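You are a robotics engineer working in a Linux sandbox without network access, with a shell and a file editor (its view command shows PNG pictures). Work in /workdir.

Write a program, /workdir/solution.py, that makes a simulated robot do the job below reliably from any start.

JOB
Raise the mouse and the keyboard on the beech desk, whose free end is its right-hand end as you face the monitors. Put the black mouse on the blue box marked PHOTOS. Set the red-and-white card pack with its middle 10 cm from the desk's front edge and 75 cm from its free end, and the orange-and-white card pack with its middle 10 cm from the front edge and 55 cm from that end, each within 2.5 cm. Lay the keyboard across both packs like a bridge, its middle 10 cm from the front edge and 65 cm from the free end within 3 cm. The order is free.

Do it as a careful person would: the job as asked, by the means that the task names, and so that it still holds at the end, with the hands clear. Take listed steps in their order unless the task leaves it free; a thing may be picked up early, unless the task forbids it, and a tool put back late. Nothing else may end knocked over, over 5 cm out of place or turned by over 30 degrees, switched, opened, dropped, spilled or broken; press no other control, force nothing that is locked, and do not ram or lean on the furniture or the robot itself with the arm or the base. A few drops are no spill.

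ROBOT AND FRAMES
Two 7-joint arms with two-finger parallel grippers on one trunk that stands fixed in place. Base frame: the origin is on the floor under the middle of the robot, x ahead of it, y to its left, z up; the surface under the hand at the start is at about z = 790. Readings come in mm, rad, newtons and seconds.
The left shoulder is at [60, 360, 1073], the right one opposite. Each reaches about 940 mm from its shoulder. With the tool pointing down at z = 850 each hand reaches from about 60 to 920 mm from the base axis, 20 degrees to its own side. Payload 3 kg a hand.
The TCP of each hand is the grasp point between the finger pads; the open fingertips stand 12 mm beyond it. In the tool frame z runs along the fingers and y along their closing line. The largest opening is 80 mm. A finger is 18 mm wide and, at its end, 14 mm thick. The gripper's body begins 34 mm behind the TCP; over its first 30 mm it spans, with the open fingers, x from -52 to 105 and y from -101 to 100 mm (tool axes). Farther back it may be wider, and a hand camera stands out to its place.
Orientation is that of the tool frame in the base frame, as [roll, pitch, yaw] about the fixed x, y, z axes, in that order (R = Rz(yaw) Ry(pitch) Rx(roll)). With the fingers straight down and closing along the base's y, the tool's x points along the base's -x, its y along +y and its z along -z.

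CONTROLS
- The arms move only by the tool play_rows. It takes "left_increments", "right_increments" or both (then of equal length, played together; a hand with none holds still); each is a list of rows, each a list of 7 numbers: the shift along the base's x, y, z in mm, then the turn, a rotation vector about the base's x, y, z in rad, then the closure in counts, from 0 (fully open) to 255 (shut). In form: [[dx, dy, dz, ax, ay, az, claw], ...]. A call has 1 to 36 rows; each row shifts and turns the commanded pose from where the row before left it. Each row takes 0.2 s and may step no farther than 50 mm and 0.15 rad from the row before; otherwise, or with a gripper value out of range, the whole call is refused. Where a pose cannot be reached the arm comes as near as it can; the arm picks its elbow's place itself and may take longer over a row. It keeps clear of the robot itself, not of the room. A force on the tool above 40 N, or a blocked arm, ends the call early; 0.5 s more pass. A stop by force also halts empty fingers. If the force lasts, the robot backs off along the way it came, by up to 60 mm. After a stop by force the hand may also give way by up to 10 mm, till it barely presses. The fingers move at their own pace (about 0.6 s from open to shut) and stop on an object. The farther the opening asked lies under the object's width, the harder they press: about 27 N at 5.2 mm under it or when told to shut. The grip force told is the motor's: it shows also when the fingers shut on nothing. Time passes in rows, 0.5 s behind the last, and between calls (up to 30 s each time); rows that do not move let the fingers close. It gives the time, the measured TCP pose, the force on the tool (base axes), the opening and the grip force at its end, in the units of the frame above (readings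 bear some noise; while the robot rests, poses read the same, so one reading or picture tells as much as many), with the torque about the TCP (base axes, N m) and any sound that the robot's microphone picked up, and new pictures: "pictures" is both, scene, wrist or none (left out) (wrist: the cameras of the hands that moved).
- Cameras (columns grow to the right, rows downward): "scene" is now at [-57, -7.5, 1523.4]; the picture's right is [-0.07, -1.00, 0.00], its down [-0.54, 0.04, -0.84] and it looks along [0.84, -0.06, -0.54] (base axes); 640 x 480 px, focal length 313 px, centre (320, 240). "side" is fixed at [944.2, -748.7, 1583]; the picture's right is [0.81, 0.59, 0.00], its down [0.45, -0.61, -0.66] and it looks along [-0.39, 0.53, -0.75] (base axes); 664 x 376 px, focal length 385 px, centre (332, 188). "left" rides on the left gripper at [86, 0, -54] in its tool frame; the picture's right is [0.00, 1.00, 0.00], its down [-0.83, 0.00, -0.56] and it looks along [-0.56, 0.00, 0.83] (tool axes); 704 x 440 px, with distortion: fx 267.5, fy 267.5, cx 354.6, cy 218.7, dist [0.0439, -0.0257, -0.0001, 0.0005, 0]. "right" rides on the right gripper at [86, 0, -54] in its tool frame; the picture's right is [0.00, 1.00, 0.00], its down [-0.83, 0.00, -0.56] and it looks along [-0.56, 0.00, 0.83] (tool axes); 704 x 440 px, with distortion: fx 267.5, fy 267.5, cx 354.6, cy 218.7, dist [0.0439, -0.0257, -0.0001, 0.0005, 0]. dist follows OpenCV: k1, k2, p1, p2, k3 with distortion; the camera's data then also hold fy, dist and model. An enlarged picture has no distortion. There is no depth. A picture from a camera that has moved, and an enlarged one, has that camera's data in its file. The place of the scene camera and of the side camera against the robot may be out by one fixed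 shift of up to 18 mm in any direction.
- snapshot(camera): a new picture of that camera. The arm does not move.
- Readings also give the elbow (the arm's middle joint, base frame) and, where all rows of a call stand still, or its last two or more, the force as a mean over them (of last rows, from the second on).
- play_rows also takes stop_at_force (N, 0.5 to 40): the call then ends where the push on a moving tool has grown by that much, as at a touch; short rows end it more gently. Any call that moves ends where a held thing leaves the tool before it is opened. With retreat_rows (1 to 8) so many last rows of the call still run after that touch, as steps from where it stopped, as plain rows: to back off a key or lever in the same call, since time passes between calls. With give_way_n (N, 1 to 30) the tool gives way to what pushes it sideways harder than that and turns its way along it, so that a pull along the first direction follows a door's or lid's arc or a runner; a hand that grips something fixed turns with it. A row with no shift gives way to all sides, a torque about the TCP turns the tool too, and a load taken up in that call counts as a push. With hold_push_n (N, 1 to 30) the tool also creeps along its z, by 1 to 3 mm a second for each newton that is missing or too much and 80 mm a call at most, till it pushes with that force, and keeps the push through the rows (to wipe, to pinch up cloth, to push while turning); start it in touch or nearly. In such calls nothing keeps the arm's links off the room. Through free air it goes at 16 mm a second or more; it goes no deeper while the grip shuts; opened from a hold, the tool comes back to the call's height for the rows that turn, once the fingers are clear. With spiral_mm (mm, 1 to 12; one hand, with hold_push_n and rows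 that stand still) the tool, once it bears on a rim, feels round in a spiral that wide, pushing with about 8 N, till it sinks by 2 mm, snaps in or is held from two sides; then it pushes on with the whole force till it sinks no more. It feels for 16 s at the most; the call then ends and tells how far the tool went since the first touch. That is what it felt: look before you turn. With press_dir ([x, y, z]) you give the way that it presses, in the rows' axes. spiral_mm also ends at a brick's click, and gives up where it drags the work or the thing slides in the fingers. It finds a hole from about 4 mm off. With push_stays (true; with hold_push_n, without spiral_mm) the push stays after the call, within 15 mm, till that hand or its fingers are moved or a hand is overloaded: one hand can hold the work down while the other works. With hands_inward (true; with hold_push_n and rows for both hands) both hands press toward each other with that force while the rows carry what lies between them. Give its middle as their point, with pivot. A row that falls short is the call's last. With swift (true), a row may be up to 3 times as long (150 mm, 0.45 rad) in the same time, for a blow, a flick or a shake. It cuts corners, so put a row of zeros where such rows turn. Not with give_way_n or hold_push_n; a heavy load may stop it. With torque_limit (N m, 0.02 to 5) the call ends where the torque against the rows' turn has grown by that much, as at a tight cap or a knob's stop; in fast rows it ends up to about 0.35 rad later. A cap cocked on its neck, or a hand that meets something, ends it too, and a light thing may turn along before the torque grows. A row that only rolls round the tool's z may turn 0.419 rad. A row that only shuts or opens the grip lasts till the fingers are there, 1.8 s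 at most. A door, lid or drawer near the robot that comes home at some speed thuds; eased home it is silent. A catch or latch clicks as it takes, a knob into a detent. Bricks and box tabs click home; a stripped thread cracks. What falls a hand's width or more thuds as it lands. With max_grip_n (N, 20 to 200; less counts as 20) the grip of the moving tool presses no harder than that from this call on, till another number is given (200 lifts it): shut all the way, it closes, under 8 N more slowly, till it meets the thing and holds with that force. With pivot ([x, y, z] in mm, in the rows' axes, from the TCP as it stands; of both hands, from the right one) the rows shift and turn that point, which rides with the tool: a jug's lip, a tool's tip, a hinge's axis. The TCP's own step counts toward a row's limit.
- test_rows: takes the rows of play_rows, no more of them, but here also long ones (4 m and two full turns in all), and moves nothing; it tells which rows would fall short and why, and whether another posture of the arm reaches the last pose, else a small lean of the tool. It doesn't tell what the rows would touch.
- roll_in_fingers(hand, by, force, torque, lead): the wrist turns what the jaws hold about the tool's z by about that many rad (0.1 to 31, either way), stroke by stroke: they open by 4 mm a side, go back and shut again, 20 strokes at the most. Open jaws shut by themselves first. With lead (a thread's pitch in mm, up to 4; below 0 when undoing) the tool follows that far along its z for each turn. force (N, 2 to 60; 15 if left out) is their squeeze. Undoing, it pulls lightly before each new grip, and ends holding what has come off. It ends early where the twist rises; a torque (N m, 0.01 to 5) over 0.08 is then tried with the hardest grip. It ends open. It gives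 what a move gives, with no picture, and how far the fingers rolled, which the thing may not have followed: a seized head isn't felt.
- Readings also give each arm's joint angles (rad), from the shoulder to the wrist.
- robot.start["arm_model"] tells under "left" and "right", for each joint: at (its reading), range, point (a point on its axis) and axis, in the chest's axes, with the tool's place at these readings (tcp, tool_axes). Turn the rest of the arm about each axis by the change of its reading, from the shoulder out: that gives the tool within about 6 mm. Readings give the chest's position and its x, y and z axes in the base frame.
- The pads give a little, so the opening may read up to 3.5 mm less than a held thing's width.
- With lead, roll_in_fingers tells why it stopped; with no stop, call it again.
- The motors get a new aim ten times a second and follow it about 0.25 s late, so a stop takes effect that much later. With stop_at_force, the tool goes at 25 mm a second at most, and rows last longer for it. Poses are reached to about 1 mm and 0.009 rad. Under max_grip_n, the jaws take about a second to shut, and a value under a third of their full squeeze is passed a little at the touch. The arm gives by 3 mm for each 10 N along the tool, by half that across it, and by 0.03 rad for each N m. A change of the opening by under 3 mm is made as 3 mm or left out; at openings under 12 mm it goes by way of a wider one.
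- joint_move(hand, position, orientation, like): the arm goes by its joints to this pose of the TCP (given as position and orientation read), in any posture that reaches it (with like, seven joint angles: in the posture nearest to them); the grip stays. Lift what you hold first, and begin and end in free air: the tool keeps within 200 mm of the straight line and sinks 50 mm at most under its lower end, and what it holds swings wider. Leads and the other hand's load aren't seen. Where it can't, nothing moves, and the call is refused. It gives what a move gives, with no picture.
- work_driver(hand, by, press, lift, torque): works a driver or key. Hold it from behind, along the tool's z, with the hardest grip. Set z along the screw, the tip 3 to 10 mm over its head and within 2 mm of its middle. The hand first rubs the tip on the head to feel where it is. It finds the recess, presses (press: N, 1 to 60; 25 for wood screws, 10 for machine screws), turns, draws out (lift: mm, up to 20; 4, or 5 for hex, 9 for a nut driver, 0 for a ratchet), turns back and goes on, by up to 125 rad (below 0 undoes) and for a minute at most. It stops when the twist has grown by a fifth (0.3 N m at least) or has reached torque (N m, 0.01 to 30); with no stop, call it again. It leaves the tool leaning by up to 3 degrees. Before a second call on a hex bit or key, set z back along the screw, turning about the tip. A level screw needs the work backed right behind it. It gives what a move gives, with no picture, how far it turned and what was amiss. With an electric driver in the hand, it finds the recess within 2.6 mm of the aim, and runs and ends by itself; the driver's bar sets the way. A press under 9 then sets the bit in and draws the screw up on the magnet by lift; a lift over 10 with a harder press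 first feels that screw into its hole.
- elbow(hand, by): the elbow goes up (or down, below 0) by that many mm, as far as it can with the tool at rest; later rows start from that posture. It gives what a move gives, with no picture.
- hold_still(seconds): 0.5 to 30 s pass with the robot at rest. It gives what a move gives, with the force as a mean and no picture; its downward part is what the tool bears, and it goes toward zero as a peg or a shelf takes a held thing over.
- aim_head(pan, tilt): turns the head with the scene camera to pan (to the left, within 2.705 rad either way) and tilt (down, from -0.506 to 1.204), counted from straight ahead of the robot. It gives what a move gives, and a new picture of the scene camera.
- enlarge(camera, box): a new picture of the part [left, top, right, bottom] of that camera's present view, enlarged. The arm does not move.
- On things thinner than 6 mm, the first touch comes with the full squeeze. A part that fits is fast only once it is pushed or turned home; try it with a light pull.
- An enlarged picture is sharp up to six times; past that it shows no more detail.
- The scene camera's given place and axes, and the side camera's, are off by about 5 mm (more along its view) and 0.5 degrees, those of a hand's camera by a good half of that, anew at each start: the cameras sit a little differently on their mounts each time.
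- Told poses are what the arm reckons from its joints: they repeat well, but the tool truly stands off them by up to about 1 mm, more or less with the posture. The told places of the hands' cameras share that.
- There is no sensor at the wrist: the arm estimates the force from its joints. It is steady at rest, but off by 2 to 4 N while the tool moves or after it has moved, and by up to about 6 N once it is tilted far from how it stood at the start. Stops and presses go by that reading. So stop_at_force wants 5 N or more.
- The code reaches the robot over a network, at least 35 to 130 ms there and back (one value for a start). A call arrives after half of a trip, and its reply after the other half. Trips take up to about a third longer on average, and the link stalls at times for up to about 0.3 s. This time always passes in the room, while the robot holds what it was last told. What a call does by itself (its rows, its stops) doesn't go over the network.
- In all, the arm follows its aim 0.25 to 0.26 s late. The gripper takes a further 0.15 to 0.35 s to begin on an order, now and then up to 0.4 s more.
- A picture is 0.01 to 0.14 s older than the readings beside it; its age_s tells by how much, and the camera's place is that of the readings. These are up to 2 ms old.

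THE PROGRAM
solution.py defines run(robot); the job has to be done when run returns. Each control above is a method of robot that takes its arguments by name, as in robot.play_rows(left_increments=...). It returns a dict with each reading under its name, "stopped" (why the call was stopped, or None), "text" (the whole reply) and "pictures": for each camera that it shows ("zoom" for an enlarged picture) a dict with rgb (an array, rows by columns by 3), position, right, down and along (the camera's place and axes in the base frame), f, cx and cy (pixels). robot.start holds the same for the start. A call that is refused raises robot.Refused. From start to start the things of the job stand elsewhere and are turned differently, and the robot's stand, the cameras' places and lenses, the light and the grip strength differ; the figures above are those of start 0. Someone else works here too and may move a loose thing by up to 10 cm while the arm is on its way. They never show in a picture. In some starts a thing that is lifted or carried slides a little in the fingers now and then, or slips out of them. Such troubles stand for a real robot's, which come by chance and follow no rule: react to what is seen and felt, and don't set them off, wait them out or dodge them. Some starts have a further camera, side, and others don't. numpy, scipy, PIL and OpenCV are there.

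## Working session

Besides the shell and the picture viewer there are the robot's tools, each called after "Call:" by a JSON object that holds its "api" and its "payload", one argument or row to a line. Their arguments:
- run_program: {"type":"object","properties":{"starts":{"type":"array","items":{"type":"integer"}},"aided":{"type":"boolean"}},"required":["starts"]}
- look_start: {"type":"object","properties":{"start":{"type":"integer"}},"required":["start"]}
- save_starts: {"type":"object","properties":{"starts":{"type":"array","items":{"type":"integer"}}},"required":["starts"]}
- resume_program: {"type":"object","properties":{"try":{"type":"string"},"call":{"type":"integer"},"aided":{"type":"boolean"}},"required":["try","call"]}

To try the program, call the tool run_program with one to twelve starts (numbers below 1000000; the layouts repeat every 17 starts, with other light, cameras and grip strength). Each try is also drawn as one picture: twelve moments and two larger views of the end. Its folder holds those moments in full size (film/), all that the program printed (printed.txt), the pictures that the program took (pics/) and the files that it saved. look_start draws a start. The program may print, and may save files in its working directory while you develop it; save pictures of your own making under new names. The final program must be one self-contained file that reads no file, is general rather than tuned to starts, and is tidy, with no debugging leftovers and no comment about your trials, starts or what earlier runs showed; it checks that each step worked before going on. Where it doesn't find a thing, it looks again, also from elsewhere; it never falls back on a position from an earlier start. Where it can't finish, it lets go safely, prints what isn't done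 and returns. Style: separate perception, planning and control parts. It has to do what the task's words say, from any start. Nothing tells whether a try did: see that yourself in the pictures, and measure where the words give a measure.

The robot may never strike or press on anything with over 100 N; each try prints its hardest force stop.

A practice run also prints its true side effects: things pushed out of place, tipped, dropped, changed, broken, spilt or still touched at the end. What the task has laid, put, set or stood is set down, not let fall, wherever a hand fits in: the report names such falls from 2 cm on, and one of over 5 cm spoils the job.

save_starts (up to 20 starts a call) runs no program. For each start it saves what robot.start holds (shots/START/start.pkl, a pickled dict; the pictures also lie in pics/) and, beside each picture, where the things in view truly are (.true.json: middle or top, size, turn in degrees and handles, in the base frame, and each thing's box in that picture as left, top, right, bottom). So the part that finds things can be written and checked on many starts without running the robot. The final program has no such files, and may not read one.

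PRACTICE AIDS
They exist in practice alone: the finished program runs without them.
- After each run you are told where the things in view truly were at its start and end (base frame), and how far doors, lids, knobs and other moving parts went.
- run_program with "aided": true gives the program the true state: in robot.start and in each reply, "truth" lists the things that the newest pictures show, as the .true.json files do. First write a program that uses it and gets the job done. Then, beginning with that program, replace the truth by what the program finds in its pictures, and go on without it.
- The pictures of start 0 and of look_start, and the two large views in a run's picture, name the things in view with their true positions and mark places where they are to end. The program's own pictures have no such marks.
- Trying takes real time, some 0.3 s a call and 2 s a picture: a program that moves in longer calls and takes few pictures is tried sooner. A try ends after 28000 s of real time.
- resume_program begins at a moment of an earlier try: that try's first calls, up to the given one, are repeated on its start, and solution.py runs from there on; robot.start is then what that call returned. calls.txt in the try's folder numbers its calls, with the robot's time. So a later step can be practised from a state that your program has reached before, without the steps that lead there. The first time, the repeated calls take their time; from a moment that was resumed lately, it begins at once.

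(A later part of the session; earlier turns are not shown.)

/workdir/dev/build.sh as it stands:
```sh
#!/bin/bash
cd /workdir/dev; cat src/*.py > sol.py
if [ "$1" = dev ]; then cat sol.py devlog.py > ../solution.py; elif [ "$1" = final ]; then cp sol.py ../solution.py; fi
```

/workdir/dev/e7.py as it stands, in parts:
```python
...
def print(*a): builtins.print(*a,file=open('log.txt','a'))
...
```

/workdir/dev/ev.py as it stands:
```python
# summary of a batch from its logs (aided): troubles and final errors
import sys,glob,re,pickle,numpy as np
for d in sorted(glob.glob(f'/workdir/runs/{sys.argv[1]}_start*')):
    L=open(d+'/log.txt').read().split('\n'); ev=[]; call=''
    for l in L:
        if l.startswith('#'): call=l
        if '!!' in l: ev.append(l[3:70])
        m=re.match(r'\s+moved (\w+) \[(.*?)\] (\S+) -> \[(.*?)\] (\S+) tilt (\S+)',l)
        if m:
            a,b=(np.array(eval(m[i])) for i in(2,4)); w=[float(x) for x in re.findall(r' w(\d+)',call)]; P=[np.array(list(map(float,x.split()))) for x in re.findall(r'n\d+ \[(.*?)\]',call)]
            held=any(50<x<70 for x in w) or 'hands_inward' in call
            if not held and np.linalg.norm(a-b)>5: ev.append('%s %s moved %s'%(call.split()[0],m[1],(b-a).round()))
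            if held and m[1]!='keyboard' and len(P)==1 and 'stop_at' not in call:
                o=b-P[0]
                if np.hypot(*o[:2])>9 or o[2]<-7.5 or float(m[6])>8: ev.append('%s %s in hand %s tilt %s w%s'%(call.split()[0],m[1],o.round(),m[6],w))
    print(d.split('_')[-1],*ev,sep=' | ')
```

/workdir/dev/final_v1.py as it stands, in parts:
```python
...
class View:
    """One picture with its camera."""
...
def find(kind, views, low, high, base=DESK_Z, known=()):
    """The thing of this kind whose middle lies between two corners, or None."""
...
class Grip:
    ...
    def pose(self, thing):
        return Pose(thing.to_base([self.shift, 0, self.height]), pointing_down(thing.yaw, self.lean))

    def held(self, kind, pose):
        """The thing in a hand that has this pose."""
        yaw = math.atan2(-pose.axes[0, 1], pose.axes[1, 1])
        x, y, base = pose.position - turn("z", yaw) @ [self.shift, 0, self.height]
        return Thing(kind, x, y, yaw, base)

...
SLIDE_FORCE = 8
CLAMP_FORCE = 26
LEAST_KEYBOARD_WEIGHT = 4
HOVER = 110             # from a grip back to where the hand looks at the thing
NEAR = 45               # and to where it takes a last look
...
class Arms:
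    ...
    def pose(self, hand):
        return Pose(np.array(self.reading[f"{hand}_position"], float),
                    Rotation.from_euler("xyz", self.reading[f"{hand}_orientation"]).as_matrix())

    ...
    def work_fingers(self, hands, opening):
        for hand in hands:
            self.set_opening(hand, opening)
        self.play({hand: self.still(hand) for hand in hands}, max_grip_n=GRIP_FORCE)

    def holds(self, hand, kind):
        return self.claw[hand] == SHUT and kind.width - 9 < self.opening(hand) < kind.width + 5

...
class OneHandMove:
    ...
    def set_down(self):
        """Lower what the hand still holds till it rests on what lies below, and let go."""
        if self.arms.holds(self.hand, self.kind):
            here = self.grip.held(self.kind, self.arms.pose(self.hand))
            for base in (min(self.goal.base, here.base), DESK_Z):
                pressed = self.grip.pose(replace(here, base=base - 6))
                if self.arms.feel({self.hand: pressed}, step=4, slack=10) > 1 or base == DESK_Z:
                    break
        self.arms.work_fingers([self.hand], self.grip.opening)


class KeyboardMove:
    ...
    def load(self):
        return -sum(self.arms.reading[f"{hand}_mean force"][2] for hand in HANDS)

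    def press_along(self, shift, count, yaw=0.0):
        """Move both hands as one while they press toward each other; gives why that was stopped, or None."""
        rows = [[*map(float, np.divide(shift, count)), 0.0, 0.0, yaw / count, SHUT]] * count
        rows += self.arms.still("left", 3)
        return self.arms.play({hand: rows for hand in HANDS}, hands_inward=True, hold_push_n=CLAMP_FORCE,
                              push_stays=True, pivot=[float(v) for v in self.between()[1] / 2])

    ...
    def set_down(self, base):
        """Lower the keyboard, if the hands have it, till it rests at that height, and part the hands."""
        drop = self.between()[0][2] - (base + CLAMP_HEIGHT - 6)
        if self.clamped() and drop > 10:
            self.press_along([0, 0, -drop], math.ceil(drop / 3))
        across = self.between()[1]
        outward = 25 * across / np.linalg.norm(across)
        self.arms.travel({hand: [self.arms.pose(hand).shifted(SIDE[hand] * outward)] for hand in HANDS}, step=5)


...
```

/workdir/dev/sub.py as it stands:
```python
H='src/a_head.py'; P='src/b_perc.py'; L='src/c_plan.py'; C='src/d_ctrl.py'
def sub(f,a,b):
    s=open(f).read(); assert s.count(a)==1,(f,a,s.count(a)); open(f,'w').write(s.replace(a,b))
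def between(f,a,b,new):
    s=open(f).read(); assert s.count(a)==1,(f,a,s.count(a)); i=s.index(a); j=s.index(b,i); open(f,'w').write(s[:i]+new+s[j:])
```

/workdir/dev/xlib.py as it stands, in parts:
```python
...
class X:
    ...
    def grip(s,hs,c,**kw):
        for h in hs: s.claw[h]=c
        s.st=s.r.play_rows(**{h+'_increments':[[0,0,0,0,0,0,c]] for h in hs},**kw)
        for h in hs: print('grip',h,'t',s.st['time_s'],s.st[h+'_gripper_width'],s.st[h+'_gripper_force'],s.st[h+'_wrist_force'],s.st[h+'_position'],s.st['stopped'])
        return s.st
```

Call:
{"api": "run_program", "payload": {
  "starts": [219,70011],
  "aided": true
}}

```text
start 219: the program ran to its end; ended at 161 s after 69 calls; force stops 0; side effects: none; picture: runs/022_start219/film.png
truly, at the start (base frame, mm): computer mouse middle [830.0, -235.0, 810.0], turned -100.0 degrees; photo box middle [545.0, -481.0, 810.0], turned 95.0 degrees; flash card pack middle [607.0, 364.0, 801.0], turned 0.0 degrees; beech desk top [860.0, 220.0, 790.0], turned -90.0 degrees; flash card pack middle [593.0, -221.0, 801.0], turned 0.0 degrees; keyboard middle [750.0, 44.0, 803.0], turned -90.0 degrees; keyboard key y middle [733.0, 218.0, 817.0], slid to -0.0 (shut 0.0, open 2.0); keyboard key x middle [733.0, 198.0, 817.0], slid to -0.0 (shut 0.0, open 2.0); keyboard key c middle [733.0, 179.0, 818.0], slid to -0.0 (shut 0.0, open 2.0); keyboard space key middle [707.0, 134.0, 818.0], slid to -0.0 (shut 0.0, open 2.0); keyboard key v middle [733.0, 159.0, 818.0], slid to -0.0 (shut 0.0, open 2.0); keyboard key a middle [755.0, 225.0, 817.0], slid to -0.0 (shut 0.0, open 2.0); keyboard key s middle [755.0, 205.0, 817.0], slid to -0.0 (shut 0.0, open 2.0); keyboard key d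 middle [755.0, 186.0, 818.0], slid to -0.0 (shut 0.0, open 2.0); keyboard key b middle [733.0, 140.0, 818.0], slid to -0.0 (shut 0.0, open 2.0); keyboard key f middle [755.0, 166.0, 818.0], slid to -0.0 (shut 0.0, open 2.0)
truly, at the end (base frame, mm): computer mouse middle [540.0, -486.0, 850.0], turned 13.0 degrees; photo box middle [545.0, -481.0, 810.0], turned 95.0 degrees; flash card pack middle [607.0, 140.0, 801.0], turned 0.0 degrees; beech desk top [860.0, 220.0, 790.0], turned -90.0 degrees; flash card pack middle [605.0, -57.0, 801.0], turned 0.0 degrees; keyboard middle [609.0, 40.0, 823.0], turned -90.0 degrees; keyboard key y middle [593.0, 214.0, 839.0], slid to -0.0 (shut 0.0, open 2.0); keyboard key a middle [615.0, 221.0, 839.0], slid to -0.0 (shut 0.0, open 2.0); keyboard key q middle [638.0, 228.0, 839.0], slid to -0.0 (shut 0.0, open 2.0); keyboard key x middle [592.0, 195.0, 839.0], slid to -0.0 (shut 0.0, open 2.0); keyboard key s middle [615.0, 202.0, 839.0], slid to -0.0 (shut 0.0, open 2.0); keyboard key w middle [638.0, 209.0, 839.0], slid to -0.0 (shut 0.0, open 2.0); keyboard key one middle [660.0, 235.0, 839.0], slid to -0.0 (shut 0.0, open 2.0); keyboard key c middle [592.0, 175.0, 839.0], slid to -0.0 (shut 0.0, open 2.0); keyboard key d middle [615.0, 182.0, 839.0], slid to -0.0 (shut 0.0, open 2.0); keyboard key two middle [660.0, 215.0, 839.0], slid to -0.0 (shut 0.0, open 2.0)
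truly, parts that move: keyboard key y slides from 0 (shut) to 2 (open) mm: -0 at the start, -0 to -0 on the way, -0 at the end; keyboard key x slides from 0 (shut) to 2 (open) mm: -0 at the start, -0 to -0 on the way, -0 at the end; keyboard key c slides from 0 (shut) to 2 (open) mm: -0 at the start, -0 to -0 on the way, -0 at the end; keyboard space key slides from 0 (shut) to 2 (open) mm: -0 at the start, -0 to -0 on the way, -0 at the end; keyboard key v slides from 0 (shut) to 2 (open) mm: -0 at the start, -0 to -0 on the way, -0 at the end; keyboard key a slides from 0 (shut) to 2 (open) mm: -0 at the start, -0 to -0 on the way, -0 at the end; keyboard key s slides from 0 (shut) to 2 (open) mm: -0 at the start, -0 to -0 on the way, -0 at the end; keyboard key d slides from 0 (shut) to 2 (open) mm: -0 at the start, -0 to -0 on the way, -0 at the end
Looking again: a move was stopped: stopped in row 16 (left hand): the held thing left the tool; the commanded pose is now the measured one.
Done: the mouse and the keyboard are raised.

start 70011: the program ran to its end; ended at 134 s after 57 calls; force stops 0; side effects: none; picture: runs/022_start70011/film.png
truly, at the start (base frame, mm): computer mouse middle [830.0, -185.0, 810.0], turned -100.0 degrees; photo box middle [562.0, -275.0, 810.0], turned -164.0 degrees; flash card pack middle [608.0, 388.0, 801.0], turned 0.0 degrees; beech desk top [860.0, 270.0, 790.0], turned -90.0 degrees; flash card pack middle [622.0, -140.0, 801.0], turned 0.0 degrees; keyboard middle [770.0, 90.0, 803.0], turned -90.0 degrees; keyboard space key middle [727.0, 180.0, 818.0], slid to -0.0 (shut 0.0, open 2.0); keyboard key y middle [753.0, 264.0, 817.0], slid to -0.0 (shut 0.0, open 2.0); keyboard key x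 middle [753.0, 245.0, 818.0], slid to -0.0 (shut 0.0, open 2.0); keyboard key c middle [753.0, 225.0, 818.0], slid to -0.0 (shut 0.0, open 2.0); keyboard key v middle [753.0, 206.0, 818.0], slid to -0.0 (shut 0.0, open 2.0); keyboard key b middle [753.0, 186.0, 818.0], slid to -0.0 (shut 0.0, open 2.0); keyboard key n middle [753.0, 167.0, 818.0], slid to -0.0 (shut 0.0, open 2.0); keyboard key s middle [775.0, 252.0, 817.0], slid to -0.0 (shut 0.0, open 2.0); keyboard key a middle [775.0, 271.0, 817.0], slid to -0.0 (shut 0.0, open 2.0); keyboard key d middle [775.0, 232.0, 818.0], slid to -0.0 (shut 0.0, open 2.0)
truly, at the end (base frame, mm): computer mouse middle [558.0, -275.0, 850.0], turned -75.0 degrees; photo box middle [562.0, -275.0, 810.0], turned -164.0 degrees; flash card pack middle [609.0, 193.0, 801.0], turned 0.0 degrees; beech desk top [860.0, 270.0, 790.0], turned -90.0 degrees; flash card pack middle [608.0, -6.0, 801.0], turned -1.0 degrees; keyboard middle [612.0, 90.0, 823.0], turned -89.0 degrees; keyboard key y middle [592.0, 263.0, 839.0], slid to -0.0 (shut 0.0, open 2.0); keyboard key a middle [615.0, 271.0, 839.0], slid to -0.0 (shut 0.0, open 2.0); keyboard key q middle [637.0, 278.0, 839.0], slid to -0.0 (shut 0.0, open 2.0); keyboard key x middle [593.0, 244.0, 839.0], slid to -0.0 (shut 0.0, open 2.0); keyboard key s middle [615.0, 251.0, 839.0], slid to -0.0 (shut 0.0, open 2.0); keyboard key w middle [637.0, 258.0, 839.0], slid to -0.0 (shut 0.0, open 2.0); keyboard key one middle [660.0, 285.0, 839.0], slid to -0.0 (shut 0.0, open 2.0); keyboard key d middle [615.0, 232.0, 839.0], slid to -0.0 (shut 0.0, open 2.0); keyboard key two middle [660.0, 266.0, 839.0], slid to -0.0 (shut 0.0, open 2.0); keyboard key c middle [593.0, 224.0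, 839.0], slid to -0.0 (shut 0.0, open 2.0)
truly, parts that move: keyboard space key slides from 0 (shut) to 2 (open) mm: -0 at the start, -0 to -0 on the way, -0 at the end; keyboard key y slides from 0 (shut) to 2 (open) mm: -0 at the start, -0 to -0 on the way, -0 at the end; keyboard key x slides from 0 (shut) to 2 (open) mm: -0 at the start, -0 to -0 on the way, -0 at the end; keyboard key c slides from 0 (shut) to 2 (open) mm: -0 at the start, -0 to -0 on the way, -0 at the end; keyboard key v slides from 0 (shut) to 2 (open) mm: -0 at the start, -0 to -0 on the way, -0 at the end; keyboard key b slides from 0 (shut) to 2 (open) mm: -0 at the start, -0 to -0 on the way, -0 at the end; keyboard key n slides from 0 (shut) to 2 (open) mm: -0 at the start, -0 to -0 on the way, -0 at the end; keyboard key s slides from 0 (shut) to 2 (open) mm: -0 at the start, -0 to -0 on the way, -0 at the end
Done: the mouse and the keyboard are raised.
```

```bash
cd /workdir; cat > solution.py <<'E'
def run(robot):
    s = robot.start
    with open('log.txt', 'w') as f:
        print(s.get('stopped'), file=f)
        for k in ('left_position', 'right_position', 'left_wrist_force', 'right_wrist_force', 'left_mean force', 'right_mean force'):
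            print(k, s.get(k), file=f)
        print([l for l in s['text'].split('\n') if 'stop' in l or 'sound' in l or 'back' in l], file=f)
E
python dev/ev.py 022; for d in runs/013_* runs/017_* runs/019_* runs/022_*; do grep hands_inward $d/log.txt | tail -1 | python -c "
import sys,re,numpy as np
l=sys.stdin.read(); F=[np.array(eval(m)) for m in re.findall(r'F(\[.*?\])',l)]; Z=[float(x.split()[2]) for x in re.findall(r'n\d+ \[(.*?)\]',l)]
print(' '.join('%.0f(z%.0f@%.0f)'%(np.linalg.norm(f),f[2],z) for f,z in zip(F,Z)),end=' | ')"; done
```

```text
start219 | #9 orange in hand [ -0. -44. -15.] tilt 0 w[63.0] | #30 red in hand [ -0.   7. -33.] tilt 0 w[59.0] | SETBACK a move was stopped: stopped in row 16 (left hand): the held
start70011
29(z11@830) 24(z-2@826) | 25(z2@828) 26(z1@826) | 27(z5@828) 27(z2@827) | 29(z10@830) 26(z2@826) | 29(z6@830) 25(z3@826) | 27(z4@829) 26(z1@826) | 26(z4@829) 27(z-2@826) | 26(z6@829) 26(z3@827) | 26(z3@829) 26(z3@826) | 26(z8@831) 27(z1@826) | 26(z6@828) 27(z-2@827) | 27(z3@828) 25(z-3@826) | 29(z6@828) 25(z0@826) | 26(z6@830) 27(z2@826) | 28(z6@829) 26(z0@827) | 28(z6@828) 25(z3@826) | 27(z4@829) 25(z1@827) | 28(z6@827) 25(z-1@827) | 25(z3@829) 27(z3@826) | 27(z9@829) 26(z2@826) | 29(z9@831) 26(z3@827) | 27(z4@829) 26(z2@827) | 26(z4@829) 26(z-0@826) | 27(z9@830) 26(z6@827) | 27(z6@828) 26(z-0@827) | 25(z4@828) 28(z1@827) | 25(z5@828) 27(z3@826) | 27(z4@828) 26(z0@826) | 
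```

Call:
{"api": "resume_program", "payload": {
  "try": "021_start219",
  "call": 45
}}

```text
start 219: the program ran to its end; ended at 112 s after 0 calls; force stops 1, the hardest at 40 N; side effects: keyboard is still touched; picture: runs/023_start219/film.png
truly, at the start (base frame, mm): computer mouse middle [830.0, -235.0, 810.0], turned -100.0 degrees; photo box middle [545.0, -481.0, 810.0], turned 95.0 degrees; flash card pack middle [607.0, 364.0, 801.0], turned 0.0 degrees; beech desk top [860.0, 220.0, 790.0], turned -90.0 degrees; flash card pack middle [593.0, -221.0, 801.0], turned 0.0 degrees; keyboard middle [750.0, 44.0, 803.0], turned -90.0 degrees; keyboard key y middle [733.0, 218.0, 817.0], slid to -0.0 (shut 0.0, open 2.0); keyboard key x middle [733.0, 198.0, 817.0], slid to -0.0 (shut 0.0, open 2.0); keyboard key c middle [733.0, 179.0, 818.0], slid to -0.0 (shut 0.0, open 2.0); keyboard space key middle [707.0, 134.0, 818.0], slid to -0.0 (shut 0.0, open 2.0); keyboard key v middle [733.0, 159.0, 818.0], slid to -0.0 (shut 0.0, open 2.0); keyboard key a middle [755.0, 225.0, 817.0], slid to -0.0 (shut 0.0, open 2.0); keyboard key s middle [755.0, 205.0, 817.0], slid to -0.0 (shut 0.0, open 2.0); keyboard key d middle [755.0, 186.0, 818.0], slid to -0.0 (shut 0.0, open 2.0); keyboard key b middle [733.0, 140.0, 818.0], slid to -0.0 (shut 0.0, open 2.0); keyboard key f middle [755.0, 166.0, 818.0], slid to -0.0 (shut 0.0, open 2.0)
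truly, at the end (base frame, mm): computer mouse middle [539.0, -480.0, 850.0], turned 7.0 degrees; photo box middle [545.0, -481.0, 810.0], turned 95.0 degrees; flash card pack middle [606.0, 142.0, 801.0], turned 0.0 degrees; beech desk top [860.0, 220.0, 790.0], turned -90.0 degrees; flash card pack middle [605.0, -56.0, 801.0], turned 0.0 degrees; keyboard middle [608.0, 40.0, 823.0], turned -90.0 degrees; keyboard key a middle [614.0, 221.0, 839.0], slid to -0.0 (shut 0.0, open 2.0); keyboard key q middle [636.0, 228.0, 839.0], slid to -0.0 (shut 0.0, open 2.0); keyboard right key middle [602.0, -135.0, 839.0], slid to -0.0 (shut 0.0, open 2.0); keyboard key y middle [591.0, 214.0, 839.0], slid to -0.0 (shut 0.0, open 2.0); keyboard down key middle [630.0, -135.0, 839.0], slid to -0.0 (shut 0.0, open 2.0); keyboard key one middle [659.0, 235.0, 839.0], slid to -0.0 (shut 0.0, open 2.0); keyboard minus key middle [574.0, -135.0, 839.0], slid to -0.0 (shut 0.0, open 2.0); keyboard key w middle [636.0, 208.0, 839.0], slid to -0.0 (shut 0.0, open 2.0); keyboard key s middle [614.0, 202.0, 839.0], slid to -0.0 (shut 0.0, open 2.0); keyboard key two middle [659.0, 215.0, 839.0], slid to -0.0 (shut 0.0, open 2.0)
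truly, parts that move: keyboard key y slides from 0 (shut) to 2 (open) mm: -0 at the start, -0 to -0 on the way, -0 at the end; keyboard key x slides from 0 (shut) to 2 (open) mm: -0 at the start, -0 to -0 on the way, -0 at the end; keyboard key c slides from 0 (shut) to 2 (open) mm: -0 at the start, -0 to -0 on the way, -0 at the end; keyboard space key slides from 0 (shut) to 2 (open) mm: -0 at the start, -0 to -0 on the way, -0 at the end; keyboard key v slides from 0 (shut) to 2 (open) mm: -0 at the start, -0 to -0 on the way, -0 at the end; keyboard key a slides from 0 (shut) to 2 (open) mm: -0 at the start, -0 to -0 on the way, -0 at the end; keyboard key s slides from 0 (shut) to 2 (open) mm: -0 at the start, -0 to -0 on the way, -0 at the end; keyboard key d slides from 0 (shut) to 2 (open) mm: -0 at the start, -0 to -0 on the way, -0 at the end
```

```bash
cd /workdir; cp dev/final_v1.py solution.py; cat runs/023_start219/log.txt | cut -c1-500; echo; grep -v "fit_outline\|clamp_room\|loneness" runs/022_start219/log.txt | cut -c1-230 | sed -n '/^#26/,/^#36/p'; grep "hands_inward" runs/022_start219/log.txt | cut -c1-170
```

```text
stopped in row 10 (left hand): the force on the tool passed its limit at 40 N (the readings are from after the stop); the commanded pose is now the measured one
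left_position [606.9, 270.9, 828.9]
right_position [603.2, -190.5, 827.2]
left_wrist_force [0.4, 2.3, 0.8]
right_wrist_force [-2.6, -3.7, 2.0]
left_mean force [-1.28, 25.33, 5.5]
right_mean force [-3.51, -26.37, 3.6]
['stops so far: 1, the hardest at 40 N', 'stopped in row 10 (left hand): the force on the tool passed its limit at 40 N (the readings are from after the stop); the commanded pose is now the measured one']

#26 play_rows t=55.5 l n14 [604.6 363.8 915.2] w80 F[0.4, -1.4, -0.1] ['pictures'] 
#27 play_rows t=57.0 l n3 [607.4 364.3 850.2] w80 F[0.6, -1.5, -0.1] ['pictures'] 
#28 play_rows t=59.6 l n10 [606.1 364.5 805.2] w80 F[0.8, -2.3, 0.7] ['stop_at_force'] 
#29 play_rows t=61.7 l n1 [606.1 364.6 805.5] w64 F[0.71, -2.03, 0.88] ['max_grip_n'] 
#30 play_rows t=65.8 l n16 [606.1 140.1 834.3] w59 F[-0.2, 0.2, -1.5] [] stopped in row 16 (left hand): the held thing left the tool; the commanded pose is now the measured one
   moved red [606.0, 364.0, 801.0] 0.0 -> [606.0, 147.0, 801.0] 0.0 tilt 0
!! SETBACK a move was stopped: stopped in row 16 (left hand): the held thing left the tool; the commanded pose is now the measured one
#31 play_rows t=67.3 l n9 [606.2 140.  823.8] w39 F[-0.2, -1.1, -0.5] ['stop_at_force'] stopped in row 5 (left hand): the force on the tool changed by as much as was asked; the commanded pose now lies on the row's line, as far alo
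   moved red [606.0, 147.0, 801.0] 0.0 -> [603.0, 147.0, 801.0] 0.0 tilt 0
#32 play_rows t=68.2 l n7 [606.2 140.  823.8] w19 F[0.5, -0.3, -0.7] ['stop_at_force'] stopped in row 2 (left hand): the force on the tool changed by as much as was asked; the commanded pose now lies on the row's line, as far alon
   moved red [603.0, 147.0, 801.0] 0.0 -> [598.0, 147.0, 801.0] 0.0 tilt 0
#33 play_rows t=69.8 l n1 [606.1 140.1 823.8] w80 F[0.25, -0.03, -0.5] ['max_grip_n'] 
#34 play_rows t=71.4 l n5 [605.7 139.8 915. ] w80 F[1.1, -1.7, -1.0] [] 
#35 play_rows t=74.7 l n14 [ 576.2  271.9 1099.5] w80 F[1.0, -1.1, -0.5] r n14 [ 574.1 -319.3 1100.3] w80 F[-1.0, -0.1, 0.9] ['pictures'] 
   find_things keyboard(746.3 45.8 90 z790) err(-3.7 1.8 0.2) box(538.5 -480.0 97 z790) err(-6.5 1.0 1.7) orange(601.0 -52.3 89 z790) err(-4.0 4.7 -0.6) red(595.9 147.8 90 z790) err(-2.1 0.8 0.4) mouse(828.0 -232.3 169 z790) err(-
   open_steps ['red(605.5 140.9 90 z790)', 'mouse(538.5 -480.0 97 z830)']
   grip_choices 56 (['0.00', '0.00', '15.00', '80.00'], -90, -90, 'room 8.5')
 test []
#37 play_rows t=81.5 l n14 [596.6 147.3 915.3] w80 F[0.5, -1.5, -0.3] ['pictures'] 
#38 play_rows t=83.0 l n3 [596.9 147.  850.3] w80 F[1.5, -0.7, 0.0] ['pictures'] 
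#39 play_rows t=85.6 l n10 [597.1 148.3 804.9] w80 F[1.4, -1.3, -1.0] ['stop_at_force'] 
#40 play_rows t=88.0 l n1 [597.1 148.2 805.1] w64 F[1.44, -1.22, -1.02] ['max_grip_n'] 
#41 play_rows t=88.9 l n2 [605.2 141.7 816.1] w64 F[0.5, -0.9, -1.8] [] 
   moved red [598.0, 147.0, 801.0] 0.0 -> [606.0, 141.0, 812.0] 0.0 tilt 0
#42 play_rows t=90.6 l n5 [605.8 141.  804.9] w64 F[0.9, -1.1, 0.6] ['stop_at_force'] stopped in row 5 (left hand): the force on the tool changed by as much as was asked; the commanded pose now lies on the row's line, as far along
   moved red [606.0, 141.0, 812.0] 0.0 -> [606.0, 140.0, 801.0] 0.0 tilt 0
#43 play_rows t=91.7 l n1 [605.3 141.3 804.7] w80 F[0.91, -1.15, 1.17] ['max_grip_n'] 
#44 play_rows t=93.5 l n6 [605.2 140.4 915.4] w80 F[-0.7, -0.9, -2.0] [] 
#45 play_rows t=96.8 l n14 [ 576.4  271.2 1099.9] w80 F[0.3, -2.5, -1.4] r n14 [ 574.2 -319.3 1100.2] w80 F[-1.1, 1.8, 0.3] ['pictures'] 
   find_things keyboard(746.7 45.7 90 z790) err(-3.3 1.7 0.2) box(538.5 -480.0 97 z790) err(-6.5 1.0 1.7) orange(601.1 -52.3 89 z790) err(-3.9 4.7 -0.8) red(605.0 140.7 91 z790) err(-1.0 0.7 0.5) mouse(827.8 -232.3 168 z790) err(-
   open_steps ['mouse(538.5 -480.0 97 z830)', 'keyboard(605.1 40.9 90 z812)']
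   grip_choices 72 (['0.35', '0.00', '24.00', '80.00'], -12, 97, 'room 8.0')
 test []
#47 play_rows t=102.8 r n10 [ 790.7 -223.5  916.4] w80 F[-0.8, 1.0, -0.7] ['pictures'] 
#48 play_rows t=104.2 r n3 [ 812.6 -231.5  857.8] w80 F[-1.2, 0.0, -0.3] ['pictures'] 
#49 play_rows t=106.8 r n10 [ 829.  -235.8  812.7] w80 F[-2.1, -0.6, -0.5] ['stop_at_force'] 
#50 play_rows t=109.4 r n1 [ 828.8 -236.1  812.6] w65 F[-1.95, -0.96, -0.31] ['max_grip_n'] 
#51 play_rows t=113.1 r n15 [ 662.6 -311.3  845. ] w65 F[-0.8, -0.6, 0.0] [] 
   moved mouse [830.0, -237.0, 810.0] -100.0 -> [663.0, -311.0, 842.0] -66.0 tilt 5
#52 play_rows t=115.1 r n7 [ 661.5 -311.9  816.4] w65 F[-1.4, -0.2, -0.2] ['stop_at_force'] 
   moved mouse [663.0, -311.0, 842.0] -66.0 -> [662.0, -312.0, 813.0] -66.0 tilt 5
#53 play_rows t=118.8 r n16 [ 539.2 -479.9  860.8] w64 F[-1.5, -1.9, 1.4] ['pictures'] 
   moved mouse [662.0, -312.0, 813.0] -66.0 -> [540.0, -486.0, 855.0] 13.0 tilt 8
#54 play_rows t=120.2 r n4 [ 539.4 -479.3  855.1] w65 F[-1.0, -1.8, 3.2] ['stop_at_force'] stopped in row 4 (right hand): the force on the tool changed by as much as was asked; the commanded pose now lies on the row's line, as far
   moved mouse [540.0, -486.0, 855.0] 13.0 -> [540.0, -486.0, 850.0] 13.0 tilt 0
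#55 play_rows t=121.4 r n1 [ 539.4 -479.2  855. ] w80 F[-1.16, -1.9, 2.38] ['max_grip_n'] 
#56 play_rows t=122.8 r n4 [ 542.2 -500.5  915.4] w80 F[-1.5, -1.2, 2.4] [] 
#57 play_rows t=126.3 l n15 [ 576.1  270.8 1100.2] w80 F[0.3, -2.2, -1.0] r n15 [ 573.1 -319.5 1099.4] w80 F[-2.0, -0.7, -0.7] ['pictures'] 
   find_things keyboard(746.7 45.9 90 z790) err(-3.3 1.9 0.2) box(538.5 -478.7 96 z790) err(-6.5 2.3 1.2) orange(600.9 -52.4 89 z790) err(-4.1 4.6 -0.7) red(605.2 140.5 91 z790) err(-0.8 0.5 0.6) mouse(535.6 -484.6 103 z830) err(-
   open_steps ['keyboard(605.1 40.9 90 z812)']
#58 play_rows t=133.8 l n1 [ 576.1  271.  1100.2] w0 F[0.87, -2.01, -0.7] r n1 [ 573.2 -319.5 1099.5] w0 F[-2.11, -0.15, -0.41] ['max_grip_n'] 
#59 play_rows t=136.1 l n9 [725.4 288.6 918. ] w0 F[0.4, -0.8, -0.6] r n9 [ 728.5 -197.5  918.1] w0 F[-1.2, -0.7, 1.3] ['pictures'] 
#60 play_rows t=138.1 l n3 [748.7 286.3 853.1] w0 F[0.1, -2.3, 0.6] r n3 [ 747.1 -199.4  852.8] w0 F[-2.4, -0.7, 1.5] ['pictures'] 
#61 play_rows t=140.8 l n10 [748.4 286.3 807.5] w0 F[0.8, -2.3, 0.2] r n10 [ 746.9 -199.5  808.4] w0 F[-2.2, -0.9, 1.4] ['stop_at_force'] 
#62 play_rows t=145.0 l n18 [748.3 273.8 807.4] w0 F[-0.7, 20.3, -0.59] r n18 [ 746.4 -186.2  808. ] w0 F[-4.8, -21.53, 1.94] ['hands_inward'] 
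#63 play_rows t=147.9 l n12 [748.7 274.3 839.7] w0 F[0.61, 25.47, -5.3] r n12 [ 748.4 -186.   840.2] w0 F[-2.21, -26.61, -4.57] ['hands_inward'] 
   moved keyboard [751.0, 44.0, 803.0] -90.0 -> [752.0, 44.0, 835.0] -90.0 tilt 1
#64 play_rows t=150.9 l n12 [661.4 271.9 840.3] w0 F[1.91, 24.94, -5.94] r n12 [ 661.9 -188.3  841.4] w0 F[-2.05, -27.15, -4.54] ['hands_inward'] 
   moved keyboard [752.0, 44.0, 835.0] -90.0 -> [665.0, 42.0, 836.0] -90.0 tilt 1
#65 play_rows t=153.2 l n9 [607.  270.7 840.9] w0 F[1.42, 25.62, -5.69] r n9 [ 603.  -189.6  842.3] w0 F[-1.77, -27.26, -4.01] ['hands_inward'] 
   moved keyboard [665.0, 42.0, 836.0] -90.0 -> [609.0, 41.0, 836.0] -90.0 tilt 1
#66 play_rows t=155.6 l n9 [607.8 270.  828.3] w0 F[-1.0, 24.38, 5.11] r n9 [ 603.8 -190.   825.6] w0 F[-3.58, -26.75, 3.35] ['hands_inward'] 
   moved keyboard [609.0, 41.0, 836.0] -90.0 -> [609.0, 40.0, 823.0] -90.0 tilt 0
#67 play_rows t=157.2 l n5 [606.9 282.3 825.9] w0 F[0.8, -2.2, -0.6] r n5 [ 602.5 -201.5  826.8] w0 F[-1.5, -0.6, 1.0] [] 
#68 play_rows t=158.7 l n5 [606.5 299.4 914.7] w0 F[1.4, -1.2, -0.2] r n5 [ 602.9 -217.1  914.6] w0 F[-1.3, -1.5, 0.4] [] 
#69 play_rows t=160.9 l n8 [ 575.2  269.9 1100.2] w80 F[0.6, -1.9, -0.9] r n8 [ 573.5 -319.8 1100.7] w80 F[-1.8, -0.6, 0.0] ['pictures'] 
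   find_things keyboard(603.4 41.3 89 z812) err(-5.6 1.3 -1.0) box(538.1 -479.4 96 z790) err(-6.9 1.6 1.2) orange(600.9 -52.4 89 z790) err(-4.1 4.6 -0.7) red(605.2 140.5 91 z790) err(-1.8 0.5 0.6) mouse(535.4 -485.4 103 z830) err(
   open_steps []
#62 play_rows t=145.0 l n18 [748.3 273.8 807.4] w0 F[-0.7, 20.3, -0.59] r n18 [ 746.4 -186.2  808. ] w0 F[-4.8, -21.53, 1.94] ['hands_inward'] 
#63 play_rows t=147.9 l n12 [748.7 274.3 839.7] w0 F[0.61, 25.47, -5.3] r n12 [ 748.4 -186.   840.2] w0 F[-2.21, -26.61, -4.57] ['hands_inward'] 
#64 play_rows t=150.9 l n12 [661.4 271.9 840.3] w0 F[1.91, 24.94, -5.94] r n12 [ 661.9 -188.3  841.4] w0 F[-2.05, -27.15, -4.54] ['hands_inward'] 
#65 play_rows t=153.2 l n9 [607.  270.7 840.9] w0 F[1.42, 25.62, -5.69] r n9 [ 603.  -189.6  842.3] w0 F[-1.77, -27.26, -4.01] ['hands_inward'] 
#66 play_rows t=155.6 l n9 [607.8 270.  828.3] w0 F[-1.0, 24.38, 5.11] r n9 [ 603.8 -190.   825.6] w0 F[-3.58, -26.75, 3.35] ['hands_inward'] 
```

```bash
cd /workdir/dev; python - <<'E'
from sub import *
sub(C,"CLAMP_FORCE = 26\n","CLAMP_FORCE = 26\nLANDING_FORCE = 20      # a lighter clamp lets the fingers slide on once the keyboard rests\n")
sub(C,"def press_along(self, shift, count, yaw=0.0):","def press_along(self, shift, count, yaw=0.0, force=CLAMP_FORCE):")
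sub(C,"hold_push_n=CLAMP_FORCE,\n                              push_stays=True,","hold_push_n=force,\n                              push_stays=True,")
sub(C,"self.press_along([0, 0, -drop], math.ceil(drop / 3))","self.press_along([0, 0, -drop], math.ceil(drop / 2.5), force=LANDING_FORCE)")
sub(C,'''        if self.arms.holds(self.hand, self.kind):
            here = self.grip.held(self.kind, self.arms.pose(self.hand))
''','''        if self.arms.reading["stopped"]:
            self.arms.work_fingers([self.hand], 0)  # fingers that have lost their hold need time to show it
        if self.arms.holds(self.hand, self.kind):
            here = self.grip.held(self.kind, self.arms.pose(self.hand))
''')
E
./build.sh dev; awk 'length>120{print FILENAME": "FNR": "length}' src/*.py
cd ..; python - <<'E'
from PIL import Image
import json,numpy as np,sys
sys.path.insert(0,'dev'); import sol as S
def view(s,n):
    p=json.load(open(f'runs/021_start{s}/pics/{n}.json')); p['rgb']=np.array(Image.open(f'runs/021_start{s}/pics/{n}.png').convert('RGB')); return S.View(p)
for s,k,ns in (('70011',S.ORANGE,['003','006','008','018','021','022','026','028','029','038']),('216',S.ORANGE,None),('654321',S.ORANGE,None)):
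    import glob
    ns=ns or sorted(f.split('/')[-1][:3] for f in glob.glob(f'runs/021_start{s}/pics/*_right.png'))[3:9]
    print(s,[(n,(lambda t:t and (round(t.x),round(t.y)))(S.find(k,[view(s,n+'_right')],np.array([500,-400]),np.array([800,200])))) for n in ns])
E
```

```text
70011 [('003', (617, -143)), ('006', (623, -143)), ('008', (623, -143)), ('018', (603, -26)), ('021', (609, -26)), ('022', (556, -86)), ('026', (548, -93)), ('028', (549, -92)), ('029', (548, -93)), ('038', (604, -11))]
216 [('003', (651, -258)), ('006', (649, -257)), ('008', (616, -304)), ('011', (610, -312)), ('013', (610, -312)), ('015', (611, -311))]
654321 [('003', (638, -251)), ('006', (643, -247)), ('008', (630, -185)), ('011', (622, -152)), ('013', (622, -154)), ('015', (621, -153))]
```

Call:
{"api": "run_program", "payload": {
  "starts": [219,220,204],
  "aided": true
}}

```text
start 219: the program ran to its end; ended at 140 s after 60 calls; force stops 0; side effects: none; picture: runs/024_start219/film.png
truly, at the start (base frame, mm): computer mouse middle [830.0, -235.0, 810.0], turned -100.0 degrees; photo box middle [545.0, -481.0, 810.0], turned 95.0 degrees; flash card pack middle [607.0, 364.0, 801.0], turned 0.0 degrees; beech desk top [860.0, 220.0, 790.0], turned -90.0 degrees; flash card pack middle [593.0, -221.0, 801.0], turned 0.0 degrees; keyboard middle [750.0, 44.0, 803.0], turned -90.0 degrees; keyboard key y middle [733.0, 218.0, 817.0], slid to -0.0 (shut 0.0, open 2.0); keyboard key x middle [733.0, 198.0, 817.0], slid to -0.0 (shut 0.0, open 2.0); keyboard key c middle [733.0, 179.0, 818.0], slid to -0.0 (shut 0.0, open 2.0); keyboard space key middle [707.0, 134.0, 818.0], slid to -0.0 (shut 0.0, open 2.0); keyboard key v middle [733.0, 159.0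, 818.0], slid to -0.0 (shut 0.0, open 2.0); keyboard key a middle [755.0, 225.0, 817.0], slid to -0.0 (shut 0.0, open 2.0); keyboard key s middle [755.0, 205.0, 817.0], slid to -0.0 (shut 0.0, open 2.0); keyboard key d middle [755.0, 186.0, 818.0], slid to -0.0 (shut 0.0, open 2.0); keyboard key b middle [733.0, 140.0, 818.0], slid to -0.0 (shut 0.0, open 2.0); keyboard key f middle [755.0, 166.0, 818.0], slid to -0.0 (shut 0.0, open 2.0)
truly, at the end (base frame, mm): computer mouse middle [538.0, -478.0, 850.0], turned 7.0 degrees; photo box middle [545.0, -481.0, 810.0], turned 95.0 degrees; flash card pack middle [606.0, 150.0, 801.0], turned 0.0 degrees; beech desk top [860.0, 220.0, 790.0], turned -90.0 degrees; flash card pack middle [605.0, -71.0, 801.0], turned -1.0 degrees; keyboard middle [607.0, 40.0, 823.0], turned -90.0 degrees; keyboard key y middle [590.0, 214.0, 839.0], slid to -0.0 (shut 0.0, open 2.0); keyboard key a middle [613.0, 221.0, 839.0], slid to -0.0 (shut 0.0, open 2.0); keyboard key q middle [635.0, 228.0, 839.0], slid to -0.0 (shut 0.0, open 2.0); keyboard key x middle [590.0, 195.0, 839.0], slid to -0.0 (shut 0.0, open 2.0); keyboard key s middle [612.0, 202.0, 839.0], slid to -0.0 (shut 0.0, open 2.0); keyboard key w middle [635.0, 209.0, 839.0], slid to -0.0 (shut 0.0, open 2.0); keyboard key one middle [658.0, 235.0, 839.0], slid to -0.0 (shut 0.0, open 2.0); keyboard key d middle [612.0, 182.0, 839.0], slid to -0.0 (shut 0.0, open 2.0); keyboard key c middle [590.0, 175.0, 839.0], slid to -0.0 (shut 0.0, open 2.0); keyboard key two middle [658.0, 216.0, 839.0], slid to -0.0 (shut 0.0, open 2.0)
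truly, parts that move: keyboard key y slides from 0 (shut) to 2 (open) mm: -0 at the start, -0 to -0 on the way, -0 at the end; keyboard key x slides from 0 (shut) to 2 (open) mm: -0 at the start, -0 to -0 on the way, -0 at the end; keyboard key c slides from 0 (shut) to 2 (open) mm: -0 at the start, -0 to -0 on the way, -0 at the end; keyboard space key slides from 0 (shut) to 2 (open) mm: -0 at the start, -0 to -0 on the way, -0 at the end; keyboard key v slides from 0 (shut) to 2 (open) mm: -0 at the start, -0 to -0 on the way, -0 at the end; keyboard key a slides from 0 (shut) to 2 (open) mm: -0 at the start, -0 to -0 on the way, -0 at the end; keyboard key s slides from 0 (shut) to 2 (open) mm: -0 at the start, -0 to -0 on the way, -0 at the end; keyboard key d slides from 0 (shut) to 2 (open) mm: -0 at the start, -0 to -0 on the way, -0 at the end
Done: the mouse and the keyboard are raised.

start 220: the program ran to its end; ended at 111 s after 45 calls; force stops 0; side effects: none; picture: runs/024_start220/film.png
truly, at the start (base frame, mm): computer mouse middle [830.0, -185.0, 810.0], turned -100.0 degrees; photo box middle [693.0, -372.0, 810.0], turned -84.0 degrees; flash card pack middle [637.0, 387.0, 801.0], turned 0.0 degrees; beech desk top [860.0, 270.0, 790.0], turned -90.0 degrees; flash card pack middle [614.0, -142.0, 801.0], turned 0.0 degrees; keyboard middle [770.0, 90.0, 803.0], turned -90.0 degrees; keyboard key y middle [753.0, 264.0, 817.0], slid to -0.0 (shut 0.0, open 2.0); keyboard space key middle [727.0, 180.0, 818.0], slid to -0.0 (shut 0.0, open 2.0); keyboard key x middle [753.0, 245.0, 818.0], slid to -0.0 (shut 0.0, open 2.0); keyboard key c middle [753.0, 225.0, 818.0], slid to -0.0 (shut 0.0, open 2.0);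 keyboard key v middle [753.0, 206.0, 818.0], slid to -0.0 (shut 0.0, open 2.0); keyboard key b middle [753.0, 186.0, 818.0], slid to -0.0 (shut 0.0, open 2.0); keyboard key a middle [775.0, 271.0, 817.0], slid to -0.0 (shut 0.0, open 2.0); keyboard key s middle [775.0, 252.0, 817.0], slid to -0.0 (shut 0.0, open 2.0); keyboard key d middle [775.0, 232.0, 818.0], slid to -0.0 (shut 0.0, open 2.0); keyboard key n middle [753.0, 167.0, 818.0], slid to -0.0 (shut 0.0, open 2.0)
truly, at the end (base frame, mm): computer mouse middle [697.0, -376.0, 850.0], turned 5.0 degrees; photo box middle [693.0, -372.0, 810.0], turned -84.0 degrees; flash card pack middle [611.0, 192.0, 801.0], turned 0.0 degrees; beech desk top [860.0, 270.0, 790.0], turned -90.0 degrees; flash card pack middle [611.0, -11.0, 801.0], turned 0.0 degrees; keyboard middle [608.0, 91.0, 823.0], turned -91.0 degrees; keyboard key y middle [592.0, 265.0, 839.0], slid to -0.0 (shut 0.0, open 2.0); keyboard key a middle [615.0, 272.0, 839.0], slid to -0.0 (shut 0.0, open 2.0); keyboard key q middle [638.0, 279.0, 839.0], slid to -0.0 (shut 0.0, open 2.0); keyboard key x middle [592.0, 246.0, 839.0], slid to -0.0 (shut 0.0, open 2.0); keyboard key s middle [615.0, 253.0, 839.0], slid to -0.0 (shut 0.0, open 2.0); keyboard key w middle [637.0, 259.0, 839.0], slid to -0.0 (shut 0.0, open 2.0); keyboard key one middle [660.0, 286.0, 839.0], slid to -0.0 (shut 0.0, open 2.0); keyboard key d middle [615.0, 233.0, 839.0], slid to -0.0 (shut 0.0, open 2.0); keyboard key c middle [592.0, 226.0, 839.0], slid to -0.0 (shut 0.0, open 2.0); keyboard key two middle [660.0, 266.0, 839.0], slid to -0.0 (shut 0.0, open 2.0)
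truly, parts that move: keyboard key y slides from 0 (shut) to 2 (open) mm: -0 at the start, -0 to -0 on the way, -0 at the end; keyboard space key slides from 0 (shut) to 2 (open) mm: -0 at the start, -0 to -0 on the way, -0 at the end; keyboard key x slides from 0 (shut) to 2 (open) mm: -0 at the start, -0 to -0 on the way, -0 at the end; keyboard key c slides from 0 (shut) to 2 (open) mm: -0 at the start, -0 to -0 on the way, -0 at the end; keyboard key v slides from 0 (shut) to 2 (open) mm: -0 at the start, -0 to -0 on the way, -0 at the end; keyboard key b slides from 0 (shut) to 2 (open) mm: -0 at the start, -0 to -0 on the way, -0 at the end; keyboard key a slides from 0 (shut) to 2 (open) mm: -0 at the start, -0 to -0 on the way, -0 at the end; keyboard key s slides from 0 (shut) to 2 (open) mm: -0 at the start, -0 to -0 on the way, -0 at the end
Done: the mouse and the keyboard are raised.

start 204: the program ran to its end; ended at 127 s after 54 calls; force stops 0; side effects: none; picture: runs/024_start204/film.png
truly, at the start (base frame, mm): computer mouse middle [858.0, -234.0, 810.0], turned 87.0 degrees; photo box middle [653.0, -513.0, 810.0], turned 115.0 degrees; flash card pack middle [651.0, 331.0, 801.0], turned 0.0 degrees; beech desk top [910.0, 220.0, 790.0], turned -90.0 degrees; flash card pack middle [650.0, -210.0, 801.0], turned 0.0 degrees; keyboard middle [820.0, 40.0, 803.0], turned -90.0 degrees; keyboard space key middle [777.0, 130.0, 818.0], slid to -0.0 (shut 0.0, open 2.0); keyboard key x middle [803.0, 195.0, 818.0], slid to -0.0 (shut 0.0, open 2.0); keyboard key y middle [803.0, 214.0, 817.0], slid to -0.0 (shut 0.0, open 2.0); keyboard key c middle [803.0, 175.0, 818.0], slid to -0.0 (shut 0.0, open 2.0); keyboard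 key v middle [803.0, 156.0, 818.0], slid to -0.0 (shut 0.0, open 2.0); keyboard key b middle [803.0, 136.0, 818.0], slid to -0.0 (shut 0.0, open 2.0); keyboard key n middle [803.0, 117.0, 818.0], slid to -0.0 (shut 0.0, open 2.0); keyboard key s middle [825.0, 202.0, 817.0], slid to -0.0 (shut 0.0, open 2.0); keyboard key d middle [825.0, 182.0, 818.0], slid to -0.0 (shut 0.0, open 2.0); keyboard key a middle [825.0, 221.0, 817.0], slid to -0.0 (shut 0.0, open 2.0)
truly, at the end (base frame, mm): computer mouse middle [648.0, -514.0, 850.0], turned -155.0 degrees; photo box middle [653.0, -513.0, 810.0], turned 115.0 degrees; flash card pack middle [658.0, 137.0, 801.0], turned 0.0 degrees; beech desk top [910.0, 220.0, 790.0], turned -90.0 degrees; flash card pack middle [657.0, -61.0, 801.0], turned 0.0 degrees; keyboard middle [657.0, 36.0, 823.0], turned -90.0 degrees; keyboard key y middle [640.0, 210.0, 839.0], slid to -0.0 (shut 0.0, open 2.0); keyboard key a middle [663.0, 217.0, 839.0], slid to -0.0 (shut 0.0, open 2.0); keyboard key q middle [685.0, 224.0, 839.0], slid to -0.0 (shut 0.0, open 2.0); keyboard key x middle [640.0, 191.0, 839.0], slid to -0.0 (shut 0.0, open 2.0); keyboard key s middle [663.0, 198.0, 839.0], slid to -0.0 (shut 0.0, open 2.0); keyboard key w middle [685.0, 205.0, 839.0], slid to -0.0 (shut 0.0, open 2.0); keyboard key one middle [708.0, 231.0, 839.0], slid to -0.0 (shut 0.0, open 2.0); keyboard key d middle [663.0, 178.0, 839.0], slid to -0.0 (shut 0.0, open 2.0); keyboard key c middle [640.0, 171.0, 839.0], slid to -0.0 (shut 0.0, open 2.0); keyboard key two middle [708.0, 211.0, 839.0], slid to -0.0 (shut 0.0, open 2.0)
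truly, parts that move: keyboard space key slides from 0 (shut) to 2 (open) mm: -0 at the start, -0 to -0 on the way, -0 at the end; keyboard key x slides from 0 (shut) to 2 (open) mm: -0 at the start, -0 to -0 on the way, -0 at the end; keyboard key y slides from 0 (shut) to 2 (open) mm: -0 at the start, -0 to -0 on the way, -0 at the end; keyboard key c slides from 0 (shut) to 2 (open) mm: -0 at the start, -0 to -0 on the way, -0 at the end; keyboard key v slides from 0 (shut) to 2 (open) mm: -0 at the start, -0 to -0 on the way, -0 at the end; keyboard key b slides from 0 (shut) to 2 (open) mm: -0 at the start, -0 to -0 on the way, -0 at the end; keyboard key n slides from 0 (shut) to 2 (open) mm: -0 at the start, -0 to -0 on the way, -0 at the end; keyboard key s slides from 0 (shut) to 2 (open) mm: -0 at the start, -0 to -0 on the way, -0 at the end
Looking again: the red-and-white pack is not under the hand.
Done: the mouse and the keyboard are raised.
```

```bash
cd /workdir; python dev/ev.py 024; for s in 219 220 204; do grep -A1 "hands_inward" runs/024_start$s/log.txt | tail -2 | cut -c1-170; done; grep -B7 -A2 SETBACK runs/024_start204/log.txt | cut -c1-170
```

```text
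start204 | #16 red moved [ -2. -58.   0.] | #17 red moved [ -1. -39.   0.] | SETBACK the red-and-white pack is not under the hand
start219 | #9 orange in hand [ -0. -12. -16.] tilt 0 w[63.0] | #20 red in hand [  0.  22. -21.] tilt 0 w[63.0] | #31 red in hand [ -0.   9. -16.] tilt 0 w[63.0]
start220
#57 play_rows t=134.5 l n11 [606.4 270.5 828.4] w0 F[-1.07, 19.49, 5.43] r n11 [ 603.6 -189.9  827. ] w0 F[-2.27, -19.39, 0.68] ['hands_inward'] 
   moved keyboard [607.0, 40.0, 836.0] -90.0 -> [607.0, 40.0, 823.0] -90.0 tilt 0
#42 play_rows t=105.6 l n11 [610.  320.9 830.2] w0 F[-2.48, 20.19, 2.84] r n11 [ 610.9 -139.5  826.7] w0 F[-2.08, -19.66, 3.51] ['hands_inward'] 
   moved keyboard [609.0, 90.0, 835.0] -90.0 -> [609.0, 91.0, 823.0] -90.0 tilt 0
#51 play_rows t=121.8 l n10 [656.8 266.4 830.1] w0 F[-3.08, 20.02, 5.99] r n10 [ 656.8 -193.9  826.8] w0 F[-1.9, -19.06, 2.21] ['hands_inward'] 
   moved keyboard [657.0, 36.0, 834.0] -90.0 -> [657.0, 36.0, 823.0] -90.0 tilt 0
#17 play_rows t=36.8 l n4 [651.4 331.5 914.3] w80 F[-0.9, 0.2, -0.5] [] 
   moved red [649.0, 273.0, 801.0] -1.0 -> [648.0, 234.0, 801.0] -1.0 tilt 0
   grip_choices 56 (['0.00', '0.00', '15.00', '80.00'], -90, -90, 'room 8.5')
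 test []
#19 play_rows t=37.7 l n1 [651.2 330.1 914.8] w80 F[-0.8, 0.3, -0.2] ['pictures'] 
   fit_outline red(647.7 231.3 88 z790) err(-0.3 -2.7 -0.7) sup 0.43 sc [0.26, 0.24]
   fit_outline red(604.3 232.5 268 z790) err(-43.7 -1.5 -1.2) sup 0.30 sc 
!! SETBACK the red-and-white pack is not under the hand
#20 play_rows t=41.3 l n14 [ 627.5  267.8 1099.9] w80 F[-0.5, 1.1, -0.1] r n14 [ 627.8 -323.5 1099.3] w80 F[1.2, 0.6, -0.7] ['pictures'] 
   fit_outline keyboard(818.6 37.3 90 z790) err(-1.4 -2.7 -0.1) sup 0.91 sc [0.94, 0.74, 0.67]
```

```bash
cd /workdir; dev/build.sh final; cp solution.py dev/final_v2.py; diff dev/final_v1.py dev/final_v2.py; grep -c "pickle\|truth\|_log" solution.py
```

```text
746a747
> LANDING_FORCE = 20      # a lighter clamp lets the fingers slide on once the keyboard rests
975a977,978
>         if self.arms.reading["stopped"]:
>             self.arms.work_fingers([self.hand], 0)  # fingers that have lost their hold need time to show it
1042c1045
<     def press_along(self, shift, count, yaw=0.0):
---
>     def press_along(self, shift, count, yaw=0.0, force=CLAMP_FORCE):
1046c1049
<         return self.arms.play({hand: rows for hand in HANDS}, hands_inward=True, hold_push_n=CLAMP_FORCE,
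---
>         return self.arms.play({hand: rows for hand in HANDS}, hands_inward=True, hold_push_n=force,
1079c1082
<             self.press_along([0, 0, -drop], math.ceil(drop / 3))
---
>             self.press_along([0, 0, -drop], math.ceil(drop / 2.5), force=LANDING_FORCE)
0
```

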